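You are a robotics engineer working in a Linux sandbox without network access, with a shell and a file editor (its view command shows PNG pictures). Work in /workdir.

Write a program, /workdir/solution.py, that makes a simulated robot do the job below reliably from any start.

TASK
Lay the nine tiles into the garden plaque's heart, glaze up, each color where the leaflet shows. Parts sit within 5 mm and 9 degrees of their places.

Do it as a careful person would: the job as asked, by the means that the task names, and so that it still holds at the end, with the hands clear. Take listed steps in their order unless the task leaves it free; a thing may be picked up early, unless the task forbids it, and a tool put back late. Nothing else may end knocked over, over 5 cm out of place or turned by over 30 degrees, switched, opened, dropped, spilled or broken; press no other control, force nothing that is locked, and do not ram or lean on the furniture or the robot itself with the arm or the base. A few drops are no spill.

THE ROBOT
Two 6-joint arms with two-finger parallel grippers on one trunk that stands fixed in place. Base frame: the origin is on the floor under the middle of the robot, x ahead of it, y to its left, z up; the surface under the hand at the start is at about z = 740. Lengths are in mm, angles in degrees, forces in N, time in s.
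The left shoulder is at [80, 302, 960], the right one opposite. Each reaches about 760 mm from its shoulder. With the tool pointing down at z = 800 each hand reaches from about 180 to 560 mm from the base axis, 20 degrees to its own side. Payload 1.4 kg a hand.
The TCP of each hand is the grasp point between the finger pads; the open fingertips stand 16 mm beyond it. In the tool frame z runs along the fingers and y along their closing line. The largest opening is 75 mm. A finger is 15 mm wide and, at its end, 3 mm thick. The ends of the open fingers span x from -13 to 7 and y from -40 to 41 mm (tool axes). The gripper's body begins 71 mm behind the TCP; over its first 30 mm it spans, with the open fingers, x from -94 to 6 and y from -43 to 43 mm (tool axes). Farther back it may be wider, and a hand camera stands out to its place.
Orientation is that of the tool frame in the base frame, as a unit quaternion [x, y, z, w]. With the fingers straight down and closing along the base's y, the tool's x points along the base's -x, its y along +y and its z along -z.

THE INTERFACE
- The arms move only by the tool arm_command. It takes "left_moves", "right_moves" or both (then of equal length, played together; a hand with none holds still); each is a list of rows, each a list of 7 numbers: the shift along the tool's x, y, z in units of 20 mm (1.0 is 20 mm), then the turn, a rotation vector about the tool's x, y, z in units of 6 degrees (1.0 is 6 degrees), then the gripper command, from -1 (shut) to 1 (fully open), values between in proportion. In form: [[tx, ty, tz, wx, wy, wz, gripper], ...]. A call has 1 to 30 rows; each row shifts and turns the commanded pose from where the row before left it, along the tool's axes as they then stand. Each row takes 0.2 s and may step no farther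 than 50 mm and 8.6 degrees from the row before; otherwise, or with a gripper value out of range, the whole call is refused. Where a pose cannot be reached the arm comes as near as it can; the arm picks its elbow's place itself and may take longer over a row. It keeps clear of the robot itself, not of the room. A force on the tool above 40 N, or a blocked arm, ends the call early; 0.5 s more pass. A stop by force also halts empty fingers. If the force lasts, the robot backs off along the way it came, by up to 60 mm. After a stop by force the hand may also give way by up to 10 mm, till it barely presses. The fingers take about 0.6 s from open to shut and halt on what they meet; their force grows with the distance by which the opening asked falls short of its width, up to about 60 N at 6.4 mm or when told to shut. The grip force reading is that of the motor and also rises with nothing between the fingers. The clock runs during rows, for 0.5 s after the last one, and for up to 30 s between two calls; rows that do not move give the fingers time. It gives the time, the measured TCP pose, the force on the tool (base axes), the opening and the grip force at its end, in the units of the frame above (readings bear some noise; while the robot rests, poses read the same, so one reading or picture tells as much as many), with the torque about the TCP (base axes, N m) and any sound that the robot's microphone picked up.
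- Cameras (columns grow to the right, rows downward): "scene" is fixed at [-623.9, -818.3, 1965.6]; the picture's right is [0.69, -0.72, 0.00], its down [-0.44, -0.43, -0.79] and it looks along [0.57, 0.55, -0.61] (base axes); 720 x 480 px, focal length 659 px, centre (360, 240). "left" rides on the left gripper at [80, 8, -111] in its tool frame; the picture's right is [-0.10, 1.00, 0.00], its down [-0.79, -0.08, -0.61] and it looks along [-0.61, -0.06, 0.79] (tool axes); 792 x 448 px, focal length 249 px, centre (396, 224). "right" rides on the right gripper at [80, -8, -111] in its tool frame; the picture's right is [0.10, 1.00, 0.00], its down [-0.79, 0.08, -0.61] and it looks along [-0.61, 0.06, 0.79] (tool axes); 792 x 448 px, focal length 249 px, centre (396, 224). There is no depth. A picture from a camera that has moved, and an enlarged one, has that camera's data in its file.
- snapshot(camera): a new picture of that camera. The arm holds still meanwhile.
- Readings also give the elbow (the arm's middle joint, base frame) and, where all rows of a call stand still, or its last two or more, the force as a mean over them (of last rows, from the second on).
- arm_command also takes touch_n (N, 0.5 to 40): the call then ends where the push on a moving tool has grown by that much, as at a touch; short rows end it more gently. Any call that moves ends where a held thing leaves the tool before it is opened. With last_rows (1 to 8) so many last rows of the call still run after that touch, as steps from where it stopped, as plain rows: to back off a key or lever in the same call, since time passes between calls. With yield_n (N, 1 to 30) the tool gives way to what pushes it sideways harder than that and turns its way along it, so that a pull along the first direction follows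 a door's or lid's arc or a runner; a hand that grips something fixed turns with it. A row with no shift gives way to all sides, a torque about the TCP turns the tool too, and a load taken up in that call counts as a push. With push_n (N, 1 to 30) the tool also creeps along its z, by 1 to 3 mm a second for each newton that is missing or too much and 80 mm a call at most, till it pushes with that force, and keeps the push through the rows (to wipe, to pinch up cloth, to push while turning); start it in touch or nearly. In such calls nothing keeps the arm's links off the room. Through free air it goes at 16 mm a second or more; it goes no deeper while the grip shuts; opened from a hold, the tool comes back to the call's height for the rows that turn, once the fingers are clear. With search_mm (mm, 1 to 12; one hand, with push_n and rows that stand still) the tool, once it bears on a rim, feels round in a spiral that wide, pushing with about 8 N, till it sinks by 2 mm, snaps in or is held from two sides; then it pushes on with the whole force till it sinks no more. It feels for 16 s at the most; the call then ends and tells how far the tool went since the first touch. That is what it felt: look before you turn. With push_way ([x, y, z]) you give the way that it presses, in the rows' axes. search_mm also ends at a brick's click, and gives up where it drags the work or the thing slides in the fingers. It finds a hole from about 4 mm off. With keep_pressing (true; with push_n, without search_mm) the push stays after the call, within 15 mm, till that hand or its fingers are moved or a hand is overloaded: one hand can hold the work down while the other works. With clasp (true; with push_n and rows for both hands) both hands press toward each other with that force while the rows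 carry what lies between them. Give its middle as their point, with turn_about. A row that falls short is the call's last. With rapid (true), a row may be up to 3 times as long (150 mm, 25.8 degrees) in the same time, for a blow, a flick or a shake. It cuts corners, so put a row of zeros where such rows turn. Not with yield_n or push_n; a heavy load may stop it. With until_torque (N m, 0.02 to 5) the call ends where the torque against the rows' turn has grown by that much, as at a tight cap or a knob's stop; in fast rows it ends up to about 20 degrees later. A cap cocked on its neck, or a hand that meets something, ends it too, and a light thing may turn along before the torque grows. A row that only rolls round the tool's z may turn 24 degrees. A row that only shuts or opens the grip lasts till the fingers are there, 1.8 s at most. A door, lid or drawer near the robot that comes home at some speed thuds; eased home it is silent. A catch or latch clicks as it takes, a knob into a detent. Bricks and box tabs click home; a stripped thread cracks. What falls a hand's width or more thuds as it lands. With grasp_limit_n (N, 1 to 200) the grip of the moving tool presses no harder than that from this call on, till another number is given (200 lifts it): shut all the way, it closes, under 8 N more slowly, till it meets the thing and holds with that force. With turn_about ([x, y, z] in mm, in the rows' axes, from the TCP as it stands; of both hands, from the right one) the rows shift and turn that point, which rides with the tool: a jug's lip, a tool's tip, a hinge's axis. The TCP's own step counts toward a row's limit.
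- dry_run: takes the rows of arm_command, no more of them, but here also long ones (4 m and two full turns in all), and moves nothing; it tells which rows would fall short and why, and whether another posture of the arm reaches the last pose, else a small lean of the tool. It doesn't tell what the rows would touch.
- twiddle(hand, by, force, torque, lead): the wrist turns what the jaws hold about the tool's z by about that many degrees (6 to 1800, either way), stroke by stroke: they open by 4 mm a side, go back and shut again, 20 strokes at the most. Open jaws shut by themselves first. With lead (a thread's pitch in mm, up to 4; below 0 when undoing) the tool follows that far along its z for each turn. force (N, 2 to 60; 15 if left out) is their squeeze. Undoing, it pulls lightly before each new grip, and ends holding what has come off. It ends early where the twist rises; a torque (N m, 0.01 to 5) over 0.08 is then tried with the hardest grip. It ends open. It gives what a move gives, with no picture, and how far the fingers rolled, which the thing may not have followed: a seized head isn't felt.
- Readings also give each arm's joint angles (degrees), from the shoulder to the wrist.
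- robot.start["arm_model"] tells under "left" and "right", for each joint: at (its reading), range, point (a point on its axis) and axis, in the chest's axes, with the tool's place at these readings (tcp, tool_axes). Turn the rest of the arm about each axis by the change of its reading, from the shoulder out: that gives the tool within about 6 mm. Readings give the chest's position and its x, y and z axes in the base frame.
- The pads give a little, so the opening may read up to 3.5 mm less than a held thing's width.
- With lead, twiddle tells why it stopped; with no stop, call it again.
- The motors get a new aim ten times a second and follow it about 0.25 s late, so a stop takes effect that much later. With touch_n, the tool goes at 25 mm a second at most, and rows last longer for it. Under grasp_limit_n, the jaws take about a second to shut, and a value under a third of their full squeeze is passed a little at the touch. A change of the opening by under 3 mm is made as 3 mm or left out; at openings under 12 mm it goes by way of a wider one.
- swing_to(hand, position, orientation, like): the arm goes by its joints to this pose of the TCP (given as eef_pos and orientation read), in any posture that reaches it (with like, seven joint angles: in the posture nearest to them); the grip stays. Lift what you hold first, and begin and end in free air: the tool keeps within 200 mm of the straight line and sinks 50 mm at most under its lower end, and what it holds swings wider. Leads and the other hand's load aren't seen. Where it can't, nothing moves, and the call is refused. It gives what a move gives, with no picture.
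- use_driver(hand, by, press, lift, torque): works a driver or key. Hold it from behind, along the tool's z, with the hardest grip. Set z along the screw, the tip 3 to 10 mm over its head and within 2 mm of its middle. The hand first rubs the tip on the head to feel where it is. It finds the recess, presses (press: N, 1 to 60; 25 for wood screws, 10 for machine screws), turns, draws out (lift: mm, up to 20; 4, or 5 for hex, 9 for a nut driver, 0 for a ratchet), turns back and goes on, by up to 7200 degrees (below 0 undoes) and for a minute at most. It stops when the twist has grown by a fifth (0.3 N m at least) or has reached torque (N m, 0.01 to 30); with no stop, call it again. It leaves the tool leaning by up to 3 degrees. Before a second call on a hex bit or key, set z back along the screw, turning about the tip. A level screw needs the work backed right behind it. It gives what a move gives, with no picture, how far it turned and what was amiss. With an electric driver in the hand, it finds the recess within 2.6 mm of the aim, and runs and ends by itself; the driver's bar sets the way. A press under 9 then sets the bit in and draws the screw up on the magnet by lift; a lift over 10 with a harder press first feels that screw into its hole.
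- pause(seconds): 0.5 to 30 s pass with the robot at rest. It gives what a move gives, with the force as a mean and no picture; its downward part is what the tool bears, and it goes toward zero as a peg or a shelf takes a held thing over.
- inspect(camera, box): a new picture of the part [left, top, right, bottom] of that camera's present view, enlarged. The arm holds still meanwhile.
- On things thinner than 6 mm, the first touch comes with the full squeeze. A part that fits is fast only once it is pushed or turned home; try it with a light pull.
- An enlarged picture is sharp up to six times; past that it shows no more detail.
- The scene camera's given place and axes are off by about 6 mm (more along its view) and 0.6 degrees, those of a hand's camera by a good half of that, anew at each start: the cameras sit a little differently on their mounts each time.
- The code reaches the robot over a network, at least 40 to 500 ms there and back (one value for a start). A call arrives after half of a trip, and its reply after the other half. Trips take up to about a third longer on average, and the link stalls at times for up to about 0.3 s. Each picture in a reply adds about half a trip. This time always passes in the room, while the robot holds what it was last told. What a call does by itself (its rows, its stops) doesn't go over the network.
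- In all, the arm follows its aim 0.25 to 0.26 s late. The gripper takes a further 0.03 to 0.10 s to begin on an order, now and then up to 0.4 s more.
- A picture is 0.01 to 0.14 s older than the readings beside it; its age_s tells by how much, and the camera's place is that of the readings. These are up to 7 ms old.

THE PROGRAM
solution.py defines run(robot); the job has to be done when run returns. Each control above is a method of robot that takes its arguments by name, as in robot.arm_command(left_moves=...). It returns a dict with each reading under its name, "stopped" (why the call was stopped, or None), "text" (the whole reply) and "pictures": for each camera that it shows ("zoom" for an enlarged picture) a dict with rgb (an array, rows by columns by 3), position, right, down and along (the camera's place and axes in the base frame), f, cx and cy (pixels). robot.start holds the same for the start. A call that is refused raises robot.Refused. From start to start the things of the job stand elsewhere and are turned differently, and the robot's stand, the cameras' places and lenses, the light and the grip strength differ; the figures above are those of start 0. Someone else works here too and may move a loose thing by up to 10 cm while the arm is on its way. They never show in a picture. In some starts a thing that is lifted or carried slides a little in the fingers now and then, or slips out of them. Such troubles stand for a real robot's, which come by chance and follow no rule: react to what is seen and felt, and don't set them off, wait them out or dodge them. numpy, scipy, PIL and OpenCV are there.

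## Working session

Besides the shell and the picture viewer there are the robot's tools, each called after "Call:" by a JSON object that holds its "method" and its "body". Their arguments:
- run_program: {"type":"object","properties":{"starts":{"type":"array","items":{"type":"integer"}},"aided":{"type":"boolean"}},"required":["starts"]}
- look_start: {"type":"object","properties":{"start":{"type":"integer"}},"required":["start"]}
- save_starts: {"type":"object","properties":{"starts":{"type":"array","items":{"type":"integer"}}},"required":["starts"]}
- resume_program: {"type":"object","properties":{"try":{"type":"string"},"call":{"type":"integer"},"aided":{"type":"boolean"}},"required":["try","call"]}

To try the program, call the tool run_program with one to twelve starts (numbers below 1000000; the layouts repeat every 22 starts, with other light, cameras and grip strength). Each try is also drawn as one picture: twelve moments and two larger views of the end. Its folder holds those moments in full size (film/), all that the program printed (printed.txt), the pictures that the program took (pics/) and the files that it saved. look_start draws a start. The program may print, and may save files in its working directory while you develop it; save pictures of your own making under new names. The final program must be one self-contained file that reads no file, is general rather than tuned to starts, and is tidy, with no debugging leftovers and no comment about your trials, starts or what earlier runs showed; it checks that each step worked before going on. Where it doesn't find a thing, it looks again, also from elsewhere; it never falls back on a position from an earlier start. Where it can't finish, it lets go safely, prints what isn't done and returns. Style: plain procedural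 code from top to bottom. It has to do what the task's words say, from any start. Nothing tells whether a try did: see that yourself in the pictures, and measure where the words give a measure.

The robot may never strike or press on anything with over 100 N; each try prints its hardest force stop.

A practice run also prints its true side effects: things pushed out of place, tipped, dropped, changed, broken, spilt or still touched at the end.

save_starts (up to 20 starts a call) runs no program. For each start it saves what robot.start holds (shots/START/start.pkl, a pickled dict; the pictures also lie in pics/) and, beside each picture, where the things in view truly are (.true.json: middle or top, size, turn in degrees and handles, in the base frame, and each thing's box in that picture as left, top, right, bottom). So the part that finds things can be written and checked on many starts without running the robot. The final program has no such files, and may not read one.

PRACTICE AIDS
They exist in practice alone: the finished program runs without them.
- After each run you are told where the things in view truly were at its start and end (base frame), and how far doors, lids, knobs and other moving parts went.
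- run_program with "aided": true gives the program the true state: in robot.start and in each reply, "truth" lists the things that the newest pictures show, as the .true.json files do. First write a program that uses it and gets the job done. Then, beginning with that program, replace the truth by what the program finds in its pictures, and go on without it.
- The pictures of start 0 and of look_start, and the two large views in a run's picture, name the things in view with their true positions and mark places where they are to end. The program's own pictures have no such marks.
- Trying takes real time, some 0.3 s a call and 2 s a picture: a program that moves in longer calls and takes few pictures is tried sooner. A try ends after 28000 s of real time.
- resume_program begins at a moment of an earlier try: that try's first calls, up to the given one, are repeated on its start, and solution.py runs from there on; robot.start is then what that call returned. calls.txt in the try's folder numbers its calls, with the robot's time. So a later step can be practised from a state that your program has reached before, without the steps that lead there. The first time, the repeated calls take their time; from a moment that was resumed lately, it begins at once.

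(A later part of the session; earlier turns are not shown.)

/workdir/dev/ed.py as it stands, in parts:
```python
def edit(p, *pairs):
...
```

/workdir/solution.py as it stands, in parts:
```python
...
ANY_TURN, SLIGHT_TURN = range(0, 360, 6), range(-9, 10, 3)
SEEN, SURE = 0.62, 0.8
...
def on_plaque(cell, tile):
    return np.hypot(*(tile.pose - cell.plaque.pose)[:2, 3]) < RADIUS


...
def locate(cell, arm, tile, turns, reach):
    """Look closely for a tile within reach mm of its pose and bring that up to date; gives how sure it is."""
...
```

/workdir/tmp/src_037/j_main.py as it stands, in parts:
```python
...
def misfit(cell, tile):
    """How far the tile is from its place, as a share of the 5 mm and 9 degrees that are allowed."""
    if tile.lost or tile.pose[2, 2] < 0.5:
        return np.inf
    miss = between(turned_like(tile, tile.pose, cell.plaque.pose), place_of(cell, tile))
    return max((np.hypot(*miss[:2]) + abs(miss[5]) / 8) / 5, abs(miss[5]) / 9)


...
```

View /workdir/tmp/a.png

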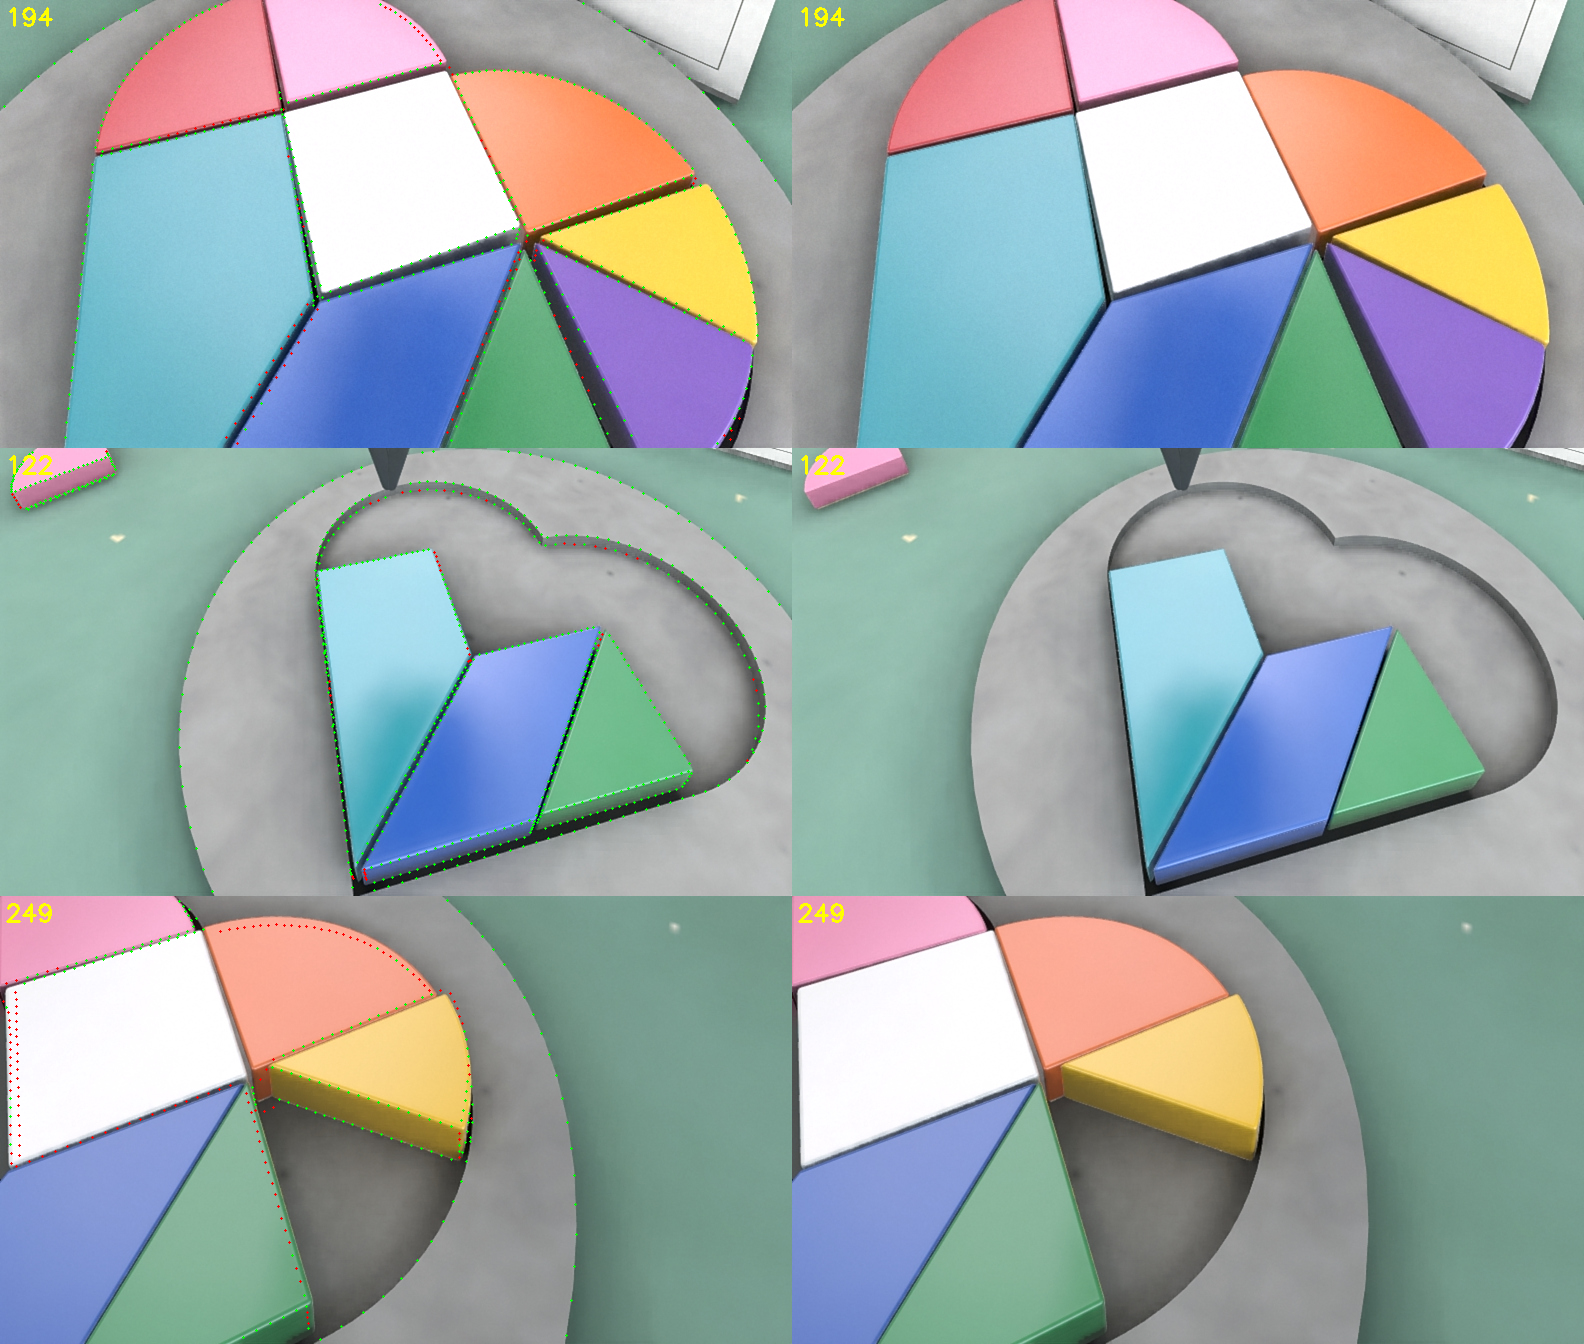

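```bash
cd /workdir && cat src/j_main.py && cat dev/final.sh && cat dev/ed.py
```

```text
# ---------------------------------------------------------------- the job

def get_bearings(cell):
    """Calibrate both arms on the plaque, find the tiles and chart the table."""
    for arm in cell.arms:
        arm.sightings, arm.zero, arm.stand = [], np.zeros(6), np.zeros(3)
    cell.survey.clear()
    for arm in cell.arms:
        calibrate(cell, arm)
        survey(cell, arm)
    log('cal', [(len(arm.sightings), arm.zero, arm.stand) for arm in cell.arms], 'worst', adjust(cell), cell.plaque.pose[:3, 3], bearing(cell.plaque.pose[:3, 0]))
    if adjust(cell) > 5:
        raise Setback("the sightings of the plaque do not agree")
    views = survey_views(cell)
    for tile in cell.tiles:
        spot_tile(tile, views)
    chart(cell, views)


def advance(cell, tile):
    """Take one step that brings the tile nearer to its place; tells whether there was one."""
    tile.steps += 1
    if cell.plaque.lost:
        regain_plaque(cell)
        return True
    if tile.lost:
        find_again(cell, tile)
        return True
    way = stop = push = drag = pull = haul = None
    if standing(tile):
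        push = plan_push(cell, tile, topples(tile))
    elif not any(other.pose[2, 3] > tile.pose[2, 3] for other in strays_at(cell, tile, tile.pose)):
        free = not strays_at(cell, tile, place_of(cell, tile))
        if free and misfit(cell, tile) < 3.5:
            seat = seats(cell, tile)[1]
            push = plan_push(cell, tile, pushes(tile, seat))
            drag = None if push else plan_drag(cell, tile, place_of(cell, tile) if tile.laid else seat)
        tile.nudges = tile.nudges if push or drag else NUDGES
        if in_place(cell, tile):
            return True
        if tile.nudges >= NUDGES:
            way, stop = plan_move(cell, tile) if tile.pose[2, 2] > 0 else plan_flip(cell, tile)
        if free and not on_plaque(cell, tile) and tile.pulls < 5:
            if tile.pose[0, 3] < NEAR_STAND:
                haul = plan_drag(cell, tile, way_out(cell, tile))
            elif not way or out_of_easy_reach(cell, tile):
                pull = plan_pull(cell, tile)
        if not (haul or pull or way or push or drag) and (free or on_plaque(cell, tile)):
            push = plan_push(cell, tile, shoves(cell, tile))
    log('PLAN', tile.name, 'standing' * bool(standing(tile)), way and (way.arm.hand, way.grip.heading, way.lean, 'rough' * way.grip.rough, 'direct' if stop is None else (stop[:2, 3].round(), round(bearing(stop[:3, 0])))), push and ('push', push.arm.hand, round(push.cost, 1), push.opening, push.stroke[:2].round(), 'z %.1f' % (tile.pose @ push.tip)[2, 3], 'lean %.0f' % np.degrees(np.arccos(-(tile.pose @ push.tip)[2, 2]))), drag and ('drag', drag.arm.hand, drag.stroke[:2].round(1), 'laid' * bool(tile.laid)), pull and ('pull d %d' % np.hypot(*(tile.pose[:3, 3] - shoulder(pull.arm.hand))[:2])))
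    log('HAUL', haul and (haul.arm.hand, round(haul.cost, 1), tile.pose[:2, 3], haul.stroke[:2], swing_coordinates(haul.arm, tile.pose @ haul.tip)))
    if haul:
        haul_out(cell, tile, haul)
    elif pull:
        draw_nearer(cell, tile, pull)
    elif way:
        move(cell, tile, way, stop)
    elif push:
        nudge(cell, tile, push)
    elif drag:
        drag_along(cell, tile, drag)
    else:
        tile.steps -= 1
    return bool(haul or pull or way or push or drag)


def attempt(cell, step, *arguments):
    """Run a step; after a setback, clear the hands. Gives the step's result, or True if it is worth another try."""
    for arm in cell.arms:
        arm.goal = None
    try:
        return step(cell, *arguments)
    except (Setback, cell.robot.Refused, np.linalg.LinAlgError, QhullError) as setback:
        log('SETBACK', setback)
        print(f"Setback: {setback}.")
        for arm in sorted(cell.arms, key=lambda arm: arm.parked):
            with suppress(Setback, cell.robot.Refused):
                clear_hand(cell, arm)
        return True


def inspect_mosaic(cell):
    """Look the laid tiles over from above."""
    if cell.plaque.lost:
        regain_plaque(cell)
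    arm = look_down(cell, cell.plaque.pose[:3, 3])
    for tile in cell.tiles:
        if tile.laid:
            tile.lost = locate(cell, arm, tile, SLIGHT_TURN, 8) < SEEN


def lay_mosaic(cell):
    """Always work on the first tile in the leaflet's order that is not in its place and for which there is a way."""
    for tile in cell.tiles:
        if tile.lost:
            attempt(cell, find_again, tile)
    for _ in range(4):
        for tile in cell.tiles:
            tile.steps = 0
        while any(attempt(cell, advance, tile) for tile in cell.tiles if not in_place(cell, tile) and tile.steps < 10):
            pass
        attempt(cell, inspect_mosaic)
        if all(in_place(cell, tile) for tile in cell.tiles):
            return


def run(robot):
    cell = Record(robot=robot, arms=[make_arm(robot, hand) for hand in SIDE], plaque=make_plaque(), survey=[],
                  tiles=[make_tile(name) for name in PATTERN], charted=np.zeros(np.array(MAP_SHAPE) // 4, bool))
    log('begin', begin(cell))
    for _ in range(3):
        if not attempt(cell, get_bearings):
            lay_mosaic(cell)
            break
    for arm in sorted(cell.arms, key=lambda arm: arm.parked):
        attempt(cell, park, arm)
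    missing = [tile.name for tile in cell.tiles if not (tile.laid and misfit(cell, tile) < 1)]
    print(f"Not done: these tiles are not in their places: {', '.join(missing)}." if missing
          else "All nine tiles lie in their places.")
#!/bin/bash
# builds the tidy program into $1 (default solution.py)
cd /workdir; out=${1:-solution.py}
cat src/HEAD.txt src/[a-w]_*.py | grep -v -E "^\s*(if .*: )?log\(" > $out
python3 -c "
import re,sys
s=open('$out').read(); open('$out','w').write(re.sub(r'\n+(# -----)',r'\n\n\n\1',s).rstrip()+'\n')"
python3 -m py_compile $out
python3 - $out <<'P'
import ast,sys,re,builtins
src=open(sys.argv[1]).read(); tree=ast.parse(src); L=src.split('\n')
print(len(L),'lines')
for i,l in enumerate(L,1):
    if len(l)>120: print('long',i,len(l),l.strip()[:50])
    if re.search(r'\b(DEV|log)\b',l) or l!=l.rstrip(): print('dev',i,l)
loads=[n.id for n in ast.walk(tree) if isinstance(n,ast.Name) and isinstance(n.ctx,ast.Load)]
for n in tree.body:
    names=[n.name] if isinstance(n,(ast.FunctionDef,ast.ClassDef)) else [a.asname or a.name for a in n.names] if isinstance(n,(ast.Import,ast.ImportFrom)) else [x.id for t in getattr(n,'targets',[]) for x in ast.walk(t) if isinstance(x,ast.Name)]
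    for m in names:
        if m not in loads and m!='run': print('unused',m)
    if isinstance(n,ast.FunctionDef):
        ld={x.id for x in ast.walk(n) if isinstance(x,ast.Name) and isinstance(x.ctx,ast.Load)}
        st={x.id for x in ast.walk(n) if isinstance(x,ast.Name) and isinstance(x.ctx,ast.Store)}|{a.arg for a in n.args.args}
        if st-ld-{'_'}: print('unused local',n.name,st-ld-{'_'})
        if L[n.lineno-2].strip() or L[n.lineno-3].strip(): print('spacing',n.name)
print('blank runs',[src[:m.start()].count('\n') for m in re.finditer(r'\n{4,}',src)])
P
def edit(p, *pairs):
    p='/workdir/'+p; s=open(p).read()
    for a,b in pairs:
        if isinstance(a,tuple):
            i=s.index(a[0]); j=s.index(a[1],i) if a[1] else len(s); s=s[:i]+b+s[j:]
        else:
            assert a in s,(p,a); s=s.replace(a,b)
    open(p,'w').write(s)
```

```bash
cd /workdir && cat src/i_work.py && cat src/HEAD.txt
```

```text
# ---------------------------------------------------------------- handling the tiles

SQUEEZE = 45.0
HOVER = 30.0
CARRY = 52.0
EMPTY = 12.0
PRESS = np.array([0, 1.95, 0, 0, 0, 0])


def come_down(cell, arm, goal, hold):
    """Line up a frame that rides on the tool above the goal and lower it there."""
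    trim(cell, arm, goal, hold, 1.5, np.inf)
    hoist(cell, arm, goal, hold)
    log('  down', between(tool_of(arm) @ hold, goal), 'lead', arm.aim - arm.q)


def confirm(cell, arm, tile, reach):
    """Make sure that the tile still lies within reach mm of its pose."""
    known = tile.pose
    tile.lost = locate(cell, arm, tile, SLIGHT_TURN, 1.6 * reach) < SEEN
    if tile.lost or np.abs(between(known, tile.pose)).max() > reach:
        raise Setback(f"the {tile.name} tile is not where it was seen")


def reach_down(cell, arm, tile, tip, opening, slack=np.inf):
    """Bring the fingertips, so far open, to a frame given in the tile's own, unless it has moved by over slack mm."""
    planned, arm.goal = tile.pose, tile.pose @ tip @ inverse(FINGERTIP)
    fly(cell, arm, overhead(arm.goal, SAFE), opening)
    confirm(cell, arm, tile, 15)
    travel(cell, arm, shifted(tile.pose @ tip @ inverse(FINGERTIP), HOVER * UP))
    confirm(cell, arm, tile, 8)
    if np.abs(between(planned, tile.pose)).max() > slack:
        raise Setback(f"the {tile.name} tile is not where it was seen")
    come_down(cell, arm, tile.pose @ tip, FINGERTIP)
    if arm.goal[2, 2] < -np.cos(np.radians(44)):
        confirm(cell, arm, tile, 6)
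    trim(cell, arm, tile.pose @ tip, FINGERTIP, 1.5, 1.2)
    miss = between(tool_of(arm) @ FINGERTIP, tile.pose @ tip)
    log('  at rest', miss, 'lead', arm.aim - arm.q)
    if np.abs(miss[:3]).max() > (2.5 if opening else 4):
        raise Setback(f"the fingers did not come to rest at the {tile.name} tile")


def let_go(cell, arm):
    """Open the fingers a little and draw them straight up."""
    set_fingers(cell, arm, arm.width + 14)
    arm.held = None
    rise(cell, arm, SAFE)


def lift(cell, arm):
    bottom = apply(tool_of(arm) @ arm.hold, arm.held.corners)[:, 2].min()
    rise(cell, arm, tool_of(arm)[2, 3] + TABLE + CARRY - bottom)
    if arm.width < EMPTY:
        raise Setback(f"the {arm.held.name} tile slipped out of the fingers")


def take(cell, tile, way):
    """Pinch the tile by the top of its sides and lift it."""
    arm, grip = way.arm, way.grip
    reach_down(cell, arm, tile, way.tool @ FINGERTIP, grip.opening)
    set_fingers(cell, arm, 0, grasp_limit_n=SQUEEZE)
    log('  closed', arm.width, round(grip.width, 1), DEV.reply[arm.hand + '_grasp_force'], between(tool_of(arm) @ FINGERTIP, tile.pose @ way.tool @ FINGERTIP))
    shallow = (tool_of(arm) @ FINGERTIP - tile.pose @ way.tool @ FINGERTIP)[2, 3] > 3
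    if shallow or not (EMPTY if grip.rough else grip.width - 5) < arm.width < grip.width + 3 + 5 * grip.rough:
        tile.lost = True
        let_go(cell, arm)
        raise Setback(f"the fingers did not close on the {tile.name} tile")
    arm.held, arm.hold, tile.laid, tile.nudges = tile, inverse(tool_of(arm)) @ tile.pose, False, 0
    arm.hold[1, 3] -= apply(arm.hold, grip.point)[1]
    lift(cell, arm)


def release(cell, arm, frame, turns):
    """Let go of the tile, which should come to lie in the frame, and see how it does lie."""
    tile = arm.held
    tile.pose, tile.lost = frame, True
    let_go(cell, arm)
    tile.lost = locate(cell, arm, tile, turns, 15) < SEEN


def set_down(cell, arm, stop):
    """Put the held tile down on the table."""
    arm.drift, arm.goal = np.zeros(6), stop @ inverse(arm.hold)
    travel(cell, arm, shifted(arm.goal, CARRY * UP))
    hoist(cell, arm, shifted(stop, -3 * UP), arm.hold)
    log('  set down', between(tool_of(arm) @ arm.hold, stop))
    release(cell, arm, settled(arm.held, tool_of(arm) @ arm.hold, TABLE), ANY_TURN)


def as_held(arm, turn=0):
    """The way that the arm holds its tile, taken as turned so much, and as the fingers are once it is let go."""
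    return Record(arm=arm, tool=inverse(arm.hold @ pose(turn=(0, 0, turn))), hand=hand_points(arm.width + 10), cost=0)


def hover_over_place(cell, arm):
    """Carry the held tile over its place, level, and see how it and the plaque lie."""
    tile = arm.held
    for _ in range(4):
        place, heights = place_of(cell, tile), obstacles(cell, tile)
        cost, turn = min((awkwardness(as_held(arm, turn), shifted(place, (RELEASE + 8) * UP), heights), turn)
                         for turn in tile.turns)
        if cost == np.inf:
            break
        above, arm.hold = shifted(place, (RELEASE + HOVER + 5) * UP), arm.hold @ pose(turn=(0, 0, turn))
        arm.goal = shifted(place, RELEASE * UP) @ inverse(arm.hold)
        travel(cell, arm, above @ inverse(arm.hold))
        see_held(cell, arm, 6)
        if np.abs(between(tile.pose, above)[3:]).max() < 3:
            return
    raise Setback(f"the {tile.name} tile does not come level over its place")


def lower_into_place(cell, arm):
    """Lower the held tile beside its neighbours and move it over its place; tells whether it came to rest there."""
    tile, way = arm.held, as_held(arm)
    entry, seat = seats(cell, tile)
    height = max(RELEASE, 2.5 - clearance(obstacles(cell, tile), apply(seat @ way.tool, way.hand)))
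    come_down(cell, arm, shifted(entry, height * UP), arm.hold)
    trim(cell, arm, shifted(entry, height * UP), arm.hold, 2.5, 1.5)
    for count in range(8):
        see_held(cell, arm, 3)
        entry, seat = (shifted(frame, height * UP) for frame in seats(cell, tile))
        miss = between(tile.pose, seat)
        log('  miss', miss, 'lead', arm.aim - arm.q, 'height %.1f' % height)
        if np.hypot(*miss[3:5]) > 5.5:
            break
        fits = wall_gap(cell, tile, tile.pose) > min(1.1, wall_gap(cell, tile, seat) - 0.5)
        log('   gap %.1f' % wall_gap(cell, tile, tile.pose))
        if fits and max(np.hypot(*miss[:2]), 0.75 * abs(miss[5])) < 1 + 0.2 * count and miss[2] > -3.5:
            return True
        if miss[2] < -3:
            trim(cell, arm, entry, arm.hold, 1.5, 1.5)
        trim(cell, arm, seat, arm.hold, 0.7, 1.5)
    return False


def lay(cell, arm):
    """Lay the held tile in its place."""
    tile, arm.drift = arm.held, np.zeros(6)
    for _ in range(2):
        hover_over_place(cell, arm)
        if lower_into_place(cell, arm):
            release(cell, arm, settled(tile, tile.pose, TABLE + FLOOR), SLIGHT_TURN)
            return
        lift(cell, arm)
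    raise Setback(f"the {tile.name} tile did not come to rest over its place")


def move(cell, tile, way, stop):
    """Take the tile and lay it in its place, or put it down at the stop."""
    take(cell, tile, way)
    if stop is None:
        lay(cell, way.arm)
    else:
        set_down(cell, way.arm, stop)


def see_result(cell, arm, tile, shift, turns, reach):
    """Take the fingers up from a tile that they should have shifted so far, and see how it lies."""
    tile.pose, tile.lost = shifted(tile.pose, shift), True
    rise(cell, arm, SAFE)
    tile.lost = locate(cell, arm, tile, turns, reach) < SURE


def nudge(cell, tile, push):
    """Push the tile a little way with the side of a finger."""
    arm = push.arm
    reach_down(cell, arm, tile, push.tip, push.opening, 1.5 + 0.3 * np.linalg.norm(push.stroke))
    tile.nudges += 1
    for share in np.linspace(0, 1, int(np.linalg.norm(push.stroke) / 5) + 2)[1:]:
        goal = shifted(tile.pose @ push.tip, share * push.stroke)
        trim(cell, arm, goal, FINGERTIP, 0.6 if share == 1 else 2, 2, rounds=5)
        log('  pushed', between(tool_of(arm) @ FINGERTIP, goal)[:3], 'lead', arm.aim - arm.q)
    trim(cell, arm, shifted(goal, -4 * direction(bearing(push.stroke))), FINGERTIP, 2, np.inf, rounds=3)
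    see_result(cell, arm, tile, 0.5 * push.stroke, range(-30, 31, 5), 15)


def drag_along(cell, tile, drag):
    """Press the shut fingertips lightly on the tile's glaze and drag it a little way."""
    arm = drag.arm
    reach_down(cell, arm, tile, drag.tip, 0, 3)
    tile.nudges += 1
    send(cell, arm, [arm.aim + share * PRESS for share in (0.6, 0.8, 1, 1)])
    goal = shifted(tool_of(arm) @ FINGERTIP, drag.stroke)
    for _ in range(12):
        miss = between(tool_of(arm) @ FINGERTIP, goal) * (1, 1, 0, 0, 0, 0)
        log('  dragging', miss[:2], 'lead', arm.aim - arm.q, DEV.reply[arm.hand + '_ft_force'])
        if miss[:3] @ direction(bearing(drag.stroke)) < 0.7:
            break
        step = np.linalg.solve(jacobian(arm, arm.q, FINGERTIP), 4 * miss / np.linalg.norm(miss))
        send(cell, arm, [within_limits(arm.aim + share * step) for share in (0.5, 1, 1)])
    send(cell, arm, [arm.q] * 3)
    log('  relaxed', between(tool_of(arm) @ FINGERTIP, goal)[:3])
    see_result(cell, arm, tile, 0.7 * drag.stroke, range(-30, 31, 5), 15)


def haul_out(cell, tile, haul):
    """Press the shut fingertips on a tile that lies too near the robot's stand, and wipe it out into the open."""
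    arm = haul.arm
    tile.pulls += 1
    reach_down(cell, arm, tile, haul.tip, 0)
    start = tool_of(arm)
    aims = [arm.aim + joints_at(arm, shifted(start, share * haul.stroke)) - arm.q for share in eased(20)]
    send(cell, arm, [arm.aim] * 8 + aims + aims[-1:] * 2, push_n=5, push_way=(-arm.command[2, :3]).tolist())
    log('  hauled', between(start, tool_of(arm)), 'lead', arm.aim - arm.q, DEV.reply[arm.hand + '_ft_force'])
    see_result(cell, arm, tile, (tool_of(arm) - start)[:3, 3] * (1, 1, 0), ANY_TURN, 35)
    anchor(cell, arm)


def draw_nearer(cell, tile, pull):
    """Hook the shut fingers behind a far tile and draw it over the table toward the arm."""
    arm = pull.arm
    tile.pulls += 1
    reach_down(cell, arm, tile, pull.tip, 0)
    for share in np.linspace(0, 1, int(np.linalg.norm(pull.stroke) / 15) + 2)[1:]:
        goal = shifted(tile.pose @ pull.tip, share * pull.stroke)
        hoist(cell, arm, goal, FINGERTIP)
        log('  pulled', between(tool_of(arm) @ FINGERTIP, goal)[:3], 'lead', arm.aim - arm.q, DEV.reply[arm.hand + '_ft_force'])
        trim(cell, arm, goal, FINGERTIP, 8, 2.5, rounds=2)
    see_result(cell, arm, tile, 0.7 * pull.stroke, ANY_TURN, 35)


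def clear_hand(cell, arm):
    """After a setback, note the pose that failed unless the tile just slipped, put down what is held, and rise."""
    take_readings(arm, cell.robot.pause(seconds=0.6))
    if arm.goal is not None and not (arm.held and arm.width < EMPTY):
        arm.failures.append(arm.goal)
    for _ in range(3):
        with suppress(Setback):
            if arm.held and arm.width > EMPTY:
                lift(cell, arm)
                way, heights = as_held(arm), obstacles(cell, arm.held)
                stops = [stop for stop in free_stops(heights)
                         if awkwardness(way, shifted(stop, 9 * UP), heights) < np.inf]
                here = settled(arm.held, tool_of(arm) @ arm.hold, TABLE + FLOOR + THICK)
                set_down(cell, arm, min(stops, key=lambda stop: strain(arm, stop @ way.tool)
                                        + np.linalg.norm(between(here, stop)) / 100, default=here))
    if arm.held:
        arm.held.pose, arm.held.lost = settled(arm.held, tool_of(arm) @ arm.hold, TABLE), True
        let_go(cell, arm)
    rise(cell, arm, SAFE)
"""Lay the nine tiles into the garden plaque's heart, glaze up, as the leaflet shows.

The arms are soft and their readings are off, so the hand cameras lead. The program fits edge models of the fingers,
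the plaque and the tiles to their pictures: first to calibrate each arm and to find the tiles, then before every grip
and every release. A tile is pinched by the top of its sides, put down and taken anew if the first grip cannot lay it,
lined up just above its place and let go. Every tile is then looked at where it lies, and pushed, dragged or laid again
if need be. After a setback, such as a tile that has slipped or been moved, the hands are cleared and the tile is sought
again.

Lengths are in mm and angles in degrees. A frame or pose is a 4 x 4 matrix, in the base frame unless stated.
"""
```

```bash
cd /workdir && grep -n "def in_place" -A14 src/*.py; grep -n "def on_plaque" -A8 src/*.py; grep -n "def misfit" -A12 src/*.py; grep -n "def locate" -A50 src/*.py; grep -n "def find_again" -A45 src/*.py; grep -n "\.laid" src/*.py
```

```text
src/h_plan.py:23:def in_place(cell, tile):
src/h_plan.py-24-    """Whether the tile lies well within the limits, or just within them once pushing can do no more."""
src/h_plan.py-25-    return tile.laid and misfit(cell, tile) < (0.75 if tile.nudges < NUDGES else 0.92)
src/h_plan.py-26-
src/h_plan.py-27-
src/h_plan.py-28-def gap(a, b):
src/h_plan.py-29-    """How far two convex outlines are apart; below zero, how deep they overlap."""
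src/h_plan.py-30-    return max(((q[None] - p[:, None]) * normals_of(p)[:, None]).sum(2).min(1).max() for p, q in ((a, b), (b, a)))
src/h_plan.py-31-
src/h_plan.py-32-
src/h_plan.py-33-def strays_at(cell, tile, frame):
src/h_plan.py-34-    """The other tiles that are out of their places and, seen from above, overlap this one in the frame."""
src/h_plan.py-35-    return [other for other in cell.tiles if other is not tile and not other.lost and not in_place(cell, other)
src/h_plan.py-36-            and gap(footprint(tile, frame), footprint(other, other.pose)) < -3]
src/h_plan.py-37-
src/f_watch.py:19:def on_plaque(cell, tile):
src/f_watch.py-20-    return np.hypot(*(tile.pose - cell.plaque.pose)[:2, 3]) < RADIUS
src/f_watch.py-21-
src/f_watch.py-22-
src/f_watch.py-23-def see_plaque(cell, arm):
src/f_watch.py-24-    """Find where the hand is from the plaque's edges, and then how the laid tiles lie."""
src/f_watch.py-25-    plaque, bodies = cell.plaque, bodies_of(cell)
src/f_watch.py-26-    view = look(cell, arm, apply(plaque.pose, plaque.corners))
src/f_watch.py-27-    windows = narrowing(view, plaque.pose[:3, 3], 8)
src/h_plan.py:15:def misfit(cell, tile):
src/h_plan.py-16-    """How far the tile is from its place, as a share of the 5 mm and 9 degrees that are allowed."""
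src/h_plan.py-17-    if tile.lost or tile.pose[2, 2] < 0.5:
src/h_plan.py-18-        return np.inf
src/h_plan.py-19-    miss = between(turned_like(tile, tile.pose, cell.plaque.pose), place_of(cell, tile))
src/h_plan.py-20-    return max((np.hypot(*miss[:2]) + abs(miss[5]) / 8) / 5, abs(miss[5]) / 9)
src/h_plan.py-21-
src/h_plan.py-22-
src/h_plan.py-23-def in_place(cell, tile):
src/h_plan.py-24-    """Whether the tile lies well within the limits, or just within them once pushing can do no more."""
src/h_plan.py-25-    return tile.laid and misfit(cell, tile) < (0.75 if tile.nudges < NUDGES else 0.92)
src/h_plan.py-26-
src/h_plan.py-27-
src/f_watch.py:130:def locate(cell, arm, tile, turns, reach):
src/f_watch.py-131-    """Look closely for a tile within reach mm of its pose and bring that up to date; gives how sure it is."""
src/f_watch.py-132-    near = on_plaque(cell, tile)
src/f_watch.py-133-    if near:
src/f_watch.py-134-        see_plaque(cell, arm)
src/f_watch.py-135-    view, known, tile.laid = look(cell, arm, surroundings(tile, tile.pose, reach)), tile.pose, False
src/f_watch.py-136-    camera_spread = FIXED if near else CALIBRATED
src/f_watch.py-137-    score = fit_resting(cell, view, tile, turns, reach, camera_spread)
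src/f_watch.py-138-    score = fit_propped(cell, view, tile, known, turns, score)
src/f_watch.py-139-    if turns == ANY_TURN:
src/f_watch.py-140-        score = fit_tumbled(cell, view, tile, known, score * colour_match(view, tile), reach, camera_spread)
src/f_watch.py-141-    log('  locate', tile.name, round(score, 2), between(known, tile.pose), 'cam', between(tool_of(arm) @ arm.mount, view.camera)[:3], 'place', between(cell.plaque.pose @ tile.place, turned_like(tile, tile.pose, cell.plaque.pose))[[0, 1, 2, 5]] if near else '', 'up %.1f' % tile.pose[2, 2])
src/f_watch.py-142-    if score < SEEN or wrong_side_up(view, tile):
src/f_watch.py-143-        tile.pose = known if score < SEEN else known @ OVERTURNED
src/f_watch.py-144-        return 0.0
src/f_watch.py-145-    follow_camera(arm, view)
src/f_watch.py-146-    tile.pose = turned_like(tile, tile.pose, known)
src/f_watch.py-147-    tile.laid = np.abs(apply(tile.pose, at_height(tile.outline, -THICK / 2))[:, 2] - TABLE - FLOOR).max() < 1
src/f_watch.py-148-    return score
src/g_survey.py:94:def find_again(cell, tile):
src/g_survey.py-95-    """Look for a lost tile about where it was last known, from several sides, and all over the table."""
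src/g_survey.py-96-    known = tile.pose
src/g_survey.py-97-    for turn in 0, 35, -35, 0:
src/g_survey.py-98-        if known is None or turn < 0:
src/g_survey.py-99-            for arm in sorted(cell.arms, key=lambda arm: arm.parked):
src/g_survey.py-100-                survey(cell, arm)
src/g_survey.py-101-            spot_tile(tile, survey_views(cell))
src/g_survey.py-102-        if tile.pose is not None:
src/g_survey.py-103-            look_for(cell, look_down(cell, tile.pose[:3, 3], turn), tile)
src/g_survey.py-104-        if not tile.lost:
src/g_survey.py-105-            return
src/g_survey.py-106-        tile.pose = known
src/g_survey.py-107-    tile.steps += 4
src/g_survey.py-108-    raise Setback(f"the {tile.name} tile is nowhere to be seen")
src/f_watch.py:37:        if tile.laid and mostly_shown(view, tile, bodies):
src/f_watch.py:135:    view, known, tile.laid = look(cell, arm, surroundings(tile, tile.pose, reach)), tile.pose, False
src/f_watch.py:147:    tile.laid = np.abs(apply(tile.pose, at_height(tile.outline, -THICK / 2))[:, 2] - TABLE - FLOOR).max() < 1
src/g_survey.py:69:        score, found = find_plaque(view, plaque, [tile for tile in riders if tile.laid])
src/g_survey.py:86:        best = max(best, (locate(cell, arm, tile, ANY_TURN, 25), tile.pose, tile.laid), key=lambda item: item[0])
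src/g_survey.py:89:    tile.lost, tile.laid = best[1] is None, best[2]
src/h_plan.py:25:    return tile.laid and misfit(cell, tile) < (0.75 if tile.nudges < NUDGES else 0.92)
src/h_plan.py:187:    laid = [footprint(other, other.pose) for other in cell.tiles if other.laid and other is not tile]
src/i_work.py:71:    arm.held, arm.hold, tile.laid, tile.nudges = tile, inverse(tool_of(arm)) @ tile.pose, False, 0
src/j_main.py:39:            drag = None if push else plan_drag(cell, tile, place_of(cell, tile) if tile.laid else seat)
src/j_main.py:52:    log('PLAN', tile.name, 'standing' * bool(standing(tile)), way and (way.arm.hand, way.grip.heading, way.lean, 'rough' * way.grip.rough, 'direct' if stop is None else (stop[:2, 3].round(), round(bearing(stop[:3, 0])))), push and ('push', push.arm.hand, round(push.cost, 1), push.opening, push.stroke[:2].round(), 'z %.1f' % (tile.pose @ push.tip)[2, 3], 'lean %.0f' % np.degrees(np.arccos(-(tile.pose @ push.tip)[2, 2]))), drag and ('drag', drag.arm.hand, drag.stroke[:2].round(1), 'laid' * bool(tile.laid)), pull and ('pull d %d' % np.hypot(*(tile.pose[:3, 3] - shoulder(pull.arm.hand))[:2])))
src/j_main.py:90:        if tile.laid:
src/j_main.py:119:    missing = [tile.name for tile in cell.tiles if not (tile.laid and misfit(cell, tile) < 1)]
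```

```bash
cd /workdir && sed -n 1,130p src/f_watch.py; sed -n 55,95p src/g_survey.py
```

```text
# ---------------------------------------------------------------- looking closely

def bodies_of(cell):
    return [cell.plaque, *cell.tiles]


def surroundings(tile, frame, margin):
    ring = arc((0, 0), np.hypot(*tile.outline.T).max() + margin, 0, 315, 45)
    return frame[:3, 3] + prism(ring, -THICK / 2, THICK / 2)


def follow_camera(arm, view):
    """Take the fitted camera's word for where the hand is."""
    arm.drift = arm.drift + between(tool_of(arm), view.camera @ inverse(arm.mount))


def on_plaque(cell, tile):
    return np.hypot(*(tile.pose - cell.plaque.pose)[:2, 3]) < RADIUS


def see_plaque(cell, arm):
    """Find where the hand is from the plaque's edges, and then how the laid tiles lie."""
    plaque, bodies = cell.plaque, bodies_of(cell)
    view = look(cell, arm, apply(plaque.pose, plaque.corners))
    windows = narrowing(view, plaque.pose[:3, 3], 8)
    score = best_camera(view, plaque, cameras_near(view, plaque), 3 * CALIBRATED, bodies, windows)
    log('  plaque', round(score, 2), between(tool_of(arm), view.camera @ inverse(arm.mount)), 'drift', arm.drift[:3])
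    if score < SEEN:
        plaque.lost = True
        raise Setback("the plaque is not where it was seen")
    follow_camera(arm, view)
    if arm.held:
        arm.held.pose = tool_of(arm) @ arm.hold
    for tile in cell.tiles:
        if tile.laid and mostly_shown(view, tile, bodies):
            known = tile.pose
            frames = [known] + search(view, tile, known, range(-3, 4, 3), 5)[:1]
            if best_fit(view, tile, frames, 2 * LEVEL, FIXED, bodies, narrowing(view, known[:3, 3], 2)) < SURE:
                tile.pose = known
            if np.abs(between(known, tile.pose)).max() > 1: log('    moved', tile.name, between(known, tile.pose)[[0, 1, 5]], 'place', between(place_of(cell, tile), turned_like(tile, tile.pose, plaque.pose))[[0, 1, 5]])


def see_held(cell, arm, reach):
    """Find where the hand is over the plaque, and how the tile sits in it if that is within reach mm of how it sat."""
    tile = arm.held
    tile.pose = tool_of(arm) @ arm.hold
    see_plaque(cell, arm)
    view, tool, known = look(cell, arm, surroundings(tile, tile.pose, 2 * reach)), tool_of(arm), tile.pose
    # The fingers stand beside the tile and hide none of it; gleams on its creases would mislead about its distance.
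    view.free[3:-3, 3:-3], view.creases = 1, False
    pad = apply(tool, PAD)
    frames = [known, shifted(known, -UP)] + search(view, tile, known, SLIGHT_TURN, reach)[:1]
    for angles in (), (-6, 6, -14, 14):
        frames += [pose(pad, angle * tool[:3, 1]) @ pose(-pad) @ frame for angle in angles for frame in frames[::2]]
        score = best_fit(view, tile, frames, 3 * FREE, FIXED, bodies_of(cell), narrowing(view, pad, reach / 2))
        if score > 0.88:
            break
    log('  held', tile.name, round(score, 2), between(known, tile.pose), 'lvl', tile.pose[2, :2] * 57.3, 'depth %.1f' % (THICK / 2 - apply(inverse(tile.pose) @ tool, CORNER)[2]))
    if score < SEEN:
        tile.pose = known
        raise Setback(f"the {tile.name} tile is not seen in the fingers")
    arm.hold = inverse(tool) @ tile.pose


def ground(heights, tile, frame, scale):
    """The heights under the tile's outline, scaled about its middle."""
    return heights_at(heights, apply(frame, scale * tile.brim))


def let_down(view, tile, frame, level):
    """The frame settled on the level, along the line of sight."""
    pixel, frame = project(view, frame[None, :3, 3])[0][0], settled(tile, frame, level)
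    frame[:3, 3] = at_level(view, pixel, frame[2, 3])
    return frame


def fit_resting(cell, view, tile, turns, reach, camera_spread):
    """Fit the tile resting on any level that is under it."""
    heights, frames, levels = relief(cell, tile), [], TABLE + np.array([0, FLOOR, THICK, RIM, FLOOR + THICK])
    starts = [let_down(view, tile, tile.pose, level) for level in levels]
    shares = [np.mean(np.abs(ground(heights, tile, start, 0.85) - level) < 1) for start, level in zip(starts, levels)]
    for start, share in zip(starts, shares):
        if share >= min(0.25, max(shares)):
            frames += [start] + search(view, tile, start, turns, reach)[:3]
    return best_fit(view, tile, frames, 6 * LEVEL, camera_spread, bodies_of(cell), narrowing(view, start[:3, 3], 2.5))


def fit_propped(cell, view, tile, known, turns, score):
    """Put a tilted fit in place of the flat one, whose score is given, if the picture clearly favours it."""
    heights, flat, frames = relief(cell, tile), tile.pose, [tile.pose, known]
    if max(ground(heights, tile, frame, 1.2).max() for frame in frames) == TABLE:
        return score
    windows = narrowing(view, flat[:3, 3], 3)
    if score < 0.9 and not standing(tile):
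        start = let_down(view, tile, known, ground(heights, tile, flat, 1).mean() + 3)
        for angle in range(0, 360, 45):
            frames += [nudged(flat, np.r_[0, 0, rise, tilt * direction(angle)]) for rise, tilt in ((3, 7), (7, 16))]
            beside = shifted(start, (6 + angle % 90 / 6) * direction(angle))
            frames += search(view, tile, beside, turns, 16, partial(tipped, heights, tile))[:2]
    tilted = best_fit(view, tile, frames, 3 * FREE, FIXED, bodies_of(cell), windows)
    log('  propped? flat %.2f tilted %.2f' % (score, tilted), between(flat, tile.pose))
    if tilted < score + 0.05:
        tile.pose = flat
        return score
    flat = let_down(view, tile, tile.pose, np.quantile(ground(heights, tile, tile.pose, 0.85), 0.5, method="nearest"))
    raised = apply(tile.pose - flat, tile.corners)[:, 2]
    if np.ptp(raised) < 3.5 and np.abs(raised).min() < 4.5:
        best_fit(view, tile, [flat], 6 * LEVEL, FIXED, bodies_of(cell), windows)
    return tilted


def fit_tumbled(cell, view, tile, known, score, reach, camera_spread):
    """Put another side down than in the present fit, whose score is given, if the picture clearly favours it."""
    best = (score, view.camera, tile.pose)
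    for rest in tile.rests:
        if best[0] < 0.93:
            view.camera, tile.pose = view.given, pose(known[:3, 3] - rest[:3, 3]) @ rest
            score = fit_resting(cell, view, tile, ANY_TURN, reach, camera_spread)
            if standing(tile):
                score = best_fit(view, tile, [tile.pose], 2 * FREE, FIXED, bodies_of(cell), (12, 8, 5, 3, 2))
            score *= colour_match(view, tile)
            log('    rest', tile.name, rest[2], round(score, 2))
            best = (score, view.camera, tile.pose) if score > max(best[0] + 0.05, SURE) else best
    score, view.camera, tile.pose = best
    return score


def locate(cell, arm, tile, turns, reach):
        outward = max(0, NEAR_STAND + 15 - view[0, 3], STAND_FRONT - (view @ arm.mount)[0, 3])
        view = shifted(view, (outward, 0, 0))
        options.append((max(4, strain(arm, view)) + outward / 20, view))
    arm.goal = min(options, key=lambda option: option[0])[1]
    fly(cell, arm, arm.goal)
    return arm


def regain_plaque(cell):
    """Look from several sides for the plaque, which someone may have moved with all that lies in it."""
    plaque = cell.plaque
    riders = [tile for tile in cell.tiles if tile.pose is not None and on_plaque(cell, tile)]
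    for turn in 0, 35, -35:
        view = look(cell, look_down(cell, plaque.pose[:3, 3], turn))
        score, found = find_plaque(view, plaque, [tile for tile in riders if tile.laid])
        log('  REGAINED', round(score, 2), between(plaque.pose, found))
        if score > SURE and np.linalg.norm((found - plaque.pose)[:2, 3]) < 220:
            for tile in riders:
                tile.pose = found @ inverse(plaque.pose) @ tile.pose
            plaque.pose, plaque.lost = found, False
            return
    raise Setback("the plaque is nowhere to be seen")


def look_for(cell, arm, tile):
    """Look closely at where the tile was last known, and at the patches in view of its colour or of bare clay."""
    known, view, best = tile.pose, look(cell, arm), (SURE - 0.08, None, False)
    spots = [spot @ OVERTURNED if known[2, 2] < -0.5 else spot
             for _, spot in likely_spots(view, tile, 3) + likely_spots(view, tile, 2, "clay")]
    for spot in sorted(spots + [known], key=lambda spot: np.hypot(*(spot - known)[:2, 3]) // 120):
        tile.pose = spot
        best = max(best, (locate(cell, arm, tile, ANY_TURN, 25), tile.pose, tile.laid), key=lambda item: item[0])
        if best[0] > 0.88:
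            break
    tile.lost, tile.laid = best[1] is None, best[2]
    tile.pose = known if tile.lost else best[1]
    chart(cell, [view])


def find_again(cell, tile):
    """Look for a lost tile about where it was last known, from several sides, and all over the table."""
```

```bash
cd /workdir && python3 - <<'P'
import sys; sys.path.insert(0,'dev')
from ed import edit
edit('src/j_main.py',('''    """Look the laid tiles over from above."""''','''    """Look over the tiles on the plaque from above."""'''),
('''        if tile.laid:
            tile.lost = locate(cell, arm, tile, SLIGHT_TURN, 8) < SEEN''','''        if not tile.lost and on_plaque(cell, tile):
            tile.lost = locate(cell, arm, tile, SLIGHT_TURN, 8) < SEEN'''))
edit('src/i_work.py',('''    tile.lost = locate(cell, arm, tile, turns, reach) < SURE
''','''    tile.lost = locate(cell, arm, tile, turns, reach) < SURE
    # A tile that seems tilted although it is within its place is worth a second look before it is touched again.
    if misfit(cell, tile) < 0.75 and not tile.laid:
        tile.lost = True
'''))
edit('src/HEAD.txt',(('''lined up just above''','''Lengths are'''),'''lined up just above its place and let go. Every tile is then looked at where it lies, and pushed, dragged or laid again
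if need be. A tile that lies too far or too near for a grip is first drawn over the table. After a setback, such as a
tile that has slipped or been moved, the hands are cleared and the tile is sought again.

'''))
P
dev/final.sh; cp solution.py tmp/final_052.py; rm -rf tmp/src_052; cp -r src tmp/src_052; diff tmp/final_048.py solution.py
```

```text
1966 lines
spacing pose
spacing look
spacing bodies_of
spacing get_bearings
blank runs []
7,8c7,8
< if need be. After a setback, such as a tile that has slipped or been moved, the hands are cleared and the tile is sought
< again.
---
> if need be. A tile that lies too far or too near for a grip is first drawn over the table. After a setback, such as a
> tile that has slipped or been moved, the hands are cleared and the tile is sought again.
669a670
> NEAR_STAND = STAND_FRONT + 30.0
802a804,808
> def overhead(tool, height):
>     """The tool taken straight up to the height, but outward too if the robot's stand is in the way."""
>     return shifted(tool, (max(0, NEAR_STAND - tool[0, 3]), 0, height - tool[2, 3]))
> 
> 
804,807c810,812
<     """Take the TCP straight up to the height, if it is lower."""
<     tool = tool_of(arm)
<     if tool[2, 3] < height - 8:
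<         hoist(cell, arm, shifted(tool, (height - tool[2, 3]) * UP))
---
>     """Take the TCP up to the height, if it is lower."""
>     if tool_of(arm)[2, 3] < height - 8:
>         hoist(cell, arm, overhead(tool_of(arm), height))
1217,1219c1222,1228
<     headings = bearing(offset) + turn + np.array([0, 20, -20, 40, -40])
<     views = [viewpoint(np.r_[point[:2], TABLE], 270, heading, lean) for heading in headings]
<     arm.goal = min(views, key=lambda view: max(4, strain(arm, view)))
---
>     options = []
>     for extra in 0, 20, -20, 40, -40, 75, -75:
>         view = viewpoint(np.r_[point[:2], TABLE], 270, bearing(offset) + turn + extra, lean)
>         outward = max(0, NEAR_STAND + 15 - view[0, 3], STAND_FRONT - (view @ arm.mount)[0, 3])
>         view = shifted(view, (outward, 0, 0))
>         options.append((max(4, strain(arm, view)) + outward / 20, view))
>     arm.goal = min(options, key=lambda option: option[0])[1]
1503c1512,1513
<             if frame[2, 3] > height + 0.7 or clearance(heights, apply(frame, tile.corners)) < -RIM - 1:
---
>             blocked = frame[2, 3] > height + 0.7 or clearance(heights, apply(frame, tile.corners)) < -RIM - 1
>             if blocked or frame[0, 3] < min(NEAR_STAND, tile.pose[0, 3]):
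1551,1555c1561,1566
<     point, miss = apply(tile.pose, (THICK / 2 + 2) * UP), (target - tile.pose)[:3, 3] * (1, 1, 0)
<     for arm, turn, lean in product(cell.arms, (0, -25, 25, -50, 50), LEANS[:-2]):
<         tool = tool_pose((0, 0, 0), bearing(point - shoulder(arm.hand)) + turn, lean)
<         tool = shifted(tool, point - apply(tool, CORNER))
<         cost = strain(arm, tool) + (lean / 30) ** 2 + abs(turn) / 60
---
>     point, miss = tile.pose[:3, 3] + (THICK / 2 + 2) * UP, (target - tile.pose)[:3, 3] * (1, 1, 0)
>     for arm, turn, lean, bank in product(cell.arms, range(-75, 76, 25), LEANS[:-2], range(-52, 53, 13)):
>         tool = tool_pose((0, 0, 0), bearing(point - shoulder(arm.hand)) + turn, lean) @ pose(turn=(bank, 0, 0))
>         tool = shifted(tool, point - apply(tool, CORNER) + abs(bank) / 30 * UP)
>         strains = [strain(arm, end) for end in (tool, shifted(tool, miss), shifted(tool, (-12, 0, 0)))]
>         cost = max(strains) + (lean / 30) ** 2 + abs(turn) / 60 + (bank / 30) ** 2
1559c1570
<     helps = tile.pose[2, 2] > 0.97 and np.linalg.norm(miss) > 1.5
---
>     helps = abs(tile.pose[2, 2]) > 0.97 and np.linalg.norm(miss) > 1.5
1562a1574,1580
> def way_out(cell, tile):
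>     """A frame well clear of the robot's stand, and of the other tiles if it can be, for a tile that lies too near."""
>     heights, outward = obstacles(cell, tile), NEAR_STAND + 55 - tile.pose[0, 3]
>     frames = [shifted(tile.pose, (outward, slope * outward, 0)) for slope in (0, -0.4, 0.4, -0.8, 0.8)]
>     return min(frames, key=lambda frame: heights_at(heights, apply(frame, 1.3 * tile.brim)).sum())
> 
> 
1624c1642
<     fly(cell, arm, shifted(arm.goal, (SAFE - arm.goal[2, 3]) * UP), opening)
---
>     fly(cell, arm, overhead(arm.goal, SAFE), opening)
1754a1773,1775
>     # A tile that seems tilted although it is within its place is worth a second look before it is touched again.
>     if misfit(cell, tile) < 0.75 and not tile.laid:
>         tile.lost = True
1785a1807,1818
> def haul_out(cell, tile, haul):
>     """Press the shut fingertips on a tile that lies too near the robot's stand, and wipe it out into the open."""
>     arm = haul.arm
>     tile.pulls += 1
>     reach_down(cell, arm, tile, haul.tip, 0)
>     start = tool_of(arm)
>     aims = [arm.aim + joints_at(arm, shifted(start, share * haul.stroke)) - arm.q for share in eased(20)]
>     send(cell, arm, [arm.aim] * 8 + aims + aims[-1:] * 2, push_n=5, push_way=(-arm.command[2, :3]).tolist())
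>     see_result(cell, arm, tile, (tool_of(arm) - start)[:3, 3] * (1, 1, 0), ANY_TURN, 35)
>     anchor(cell, arm)
> 
> 
1846c1879
<     way = stop = push = drag = pull = None
---
>     way = stop = push = drag = pull = haul = None
1860,1862c1893,1898
<         if free and not on_plaque(cell, tile) and tile.pulls < 5 and (not way or out_of_easy_reach(cell, tile)):
<             pull = plan_pull(cell, tile)
<         if not (pull or way or push or drag) and (free or on_plaque(cell, tile)):
---
>         if free and not on_plaque(cell, tile) and tile.pulls < 5:
>             if tile.pose[0, 3] < NEAR_STAND:
>                 haul = plan_drag(cell, tile, way_out(cell, tile))
>             elif not way or out_of_easy_reach(cell, tile):
>                 pull = plan_pull(cell, tile)
>         if not (haul or pull or way or push or drag) and (free or on_plaque(cell, tile)):
1864c1900,1902
<     if pull:
---
>     if haul:
>         haul_out(cell, tile, haul)
>     elif pull:
1874c1912
<     return bool(pull or way or push or drag)
---
>     return bool(haul or pull or way or push or drag)
1892c1930
<     """Look the laid tiles over from above."""
---
>     """Look over the tiles on the plaque from above."""
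1897c1935
<         if tile.laid:
---
>         if not tile.lost and on_plaque(cell, tile):
```

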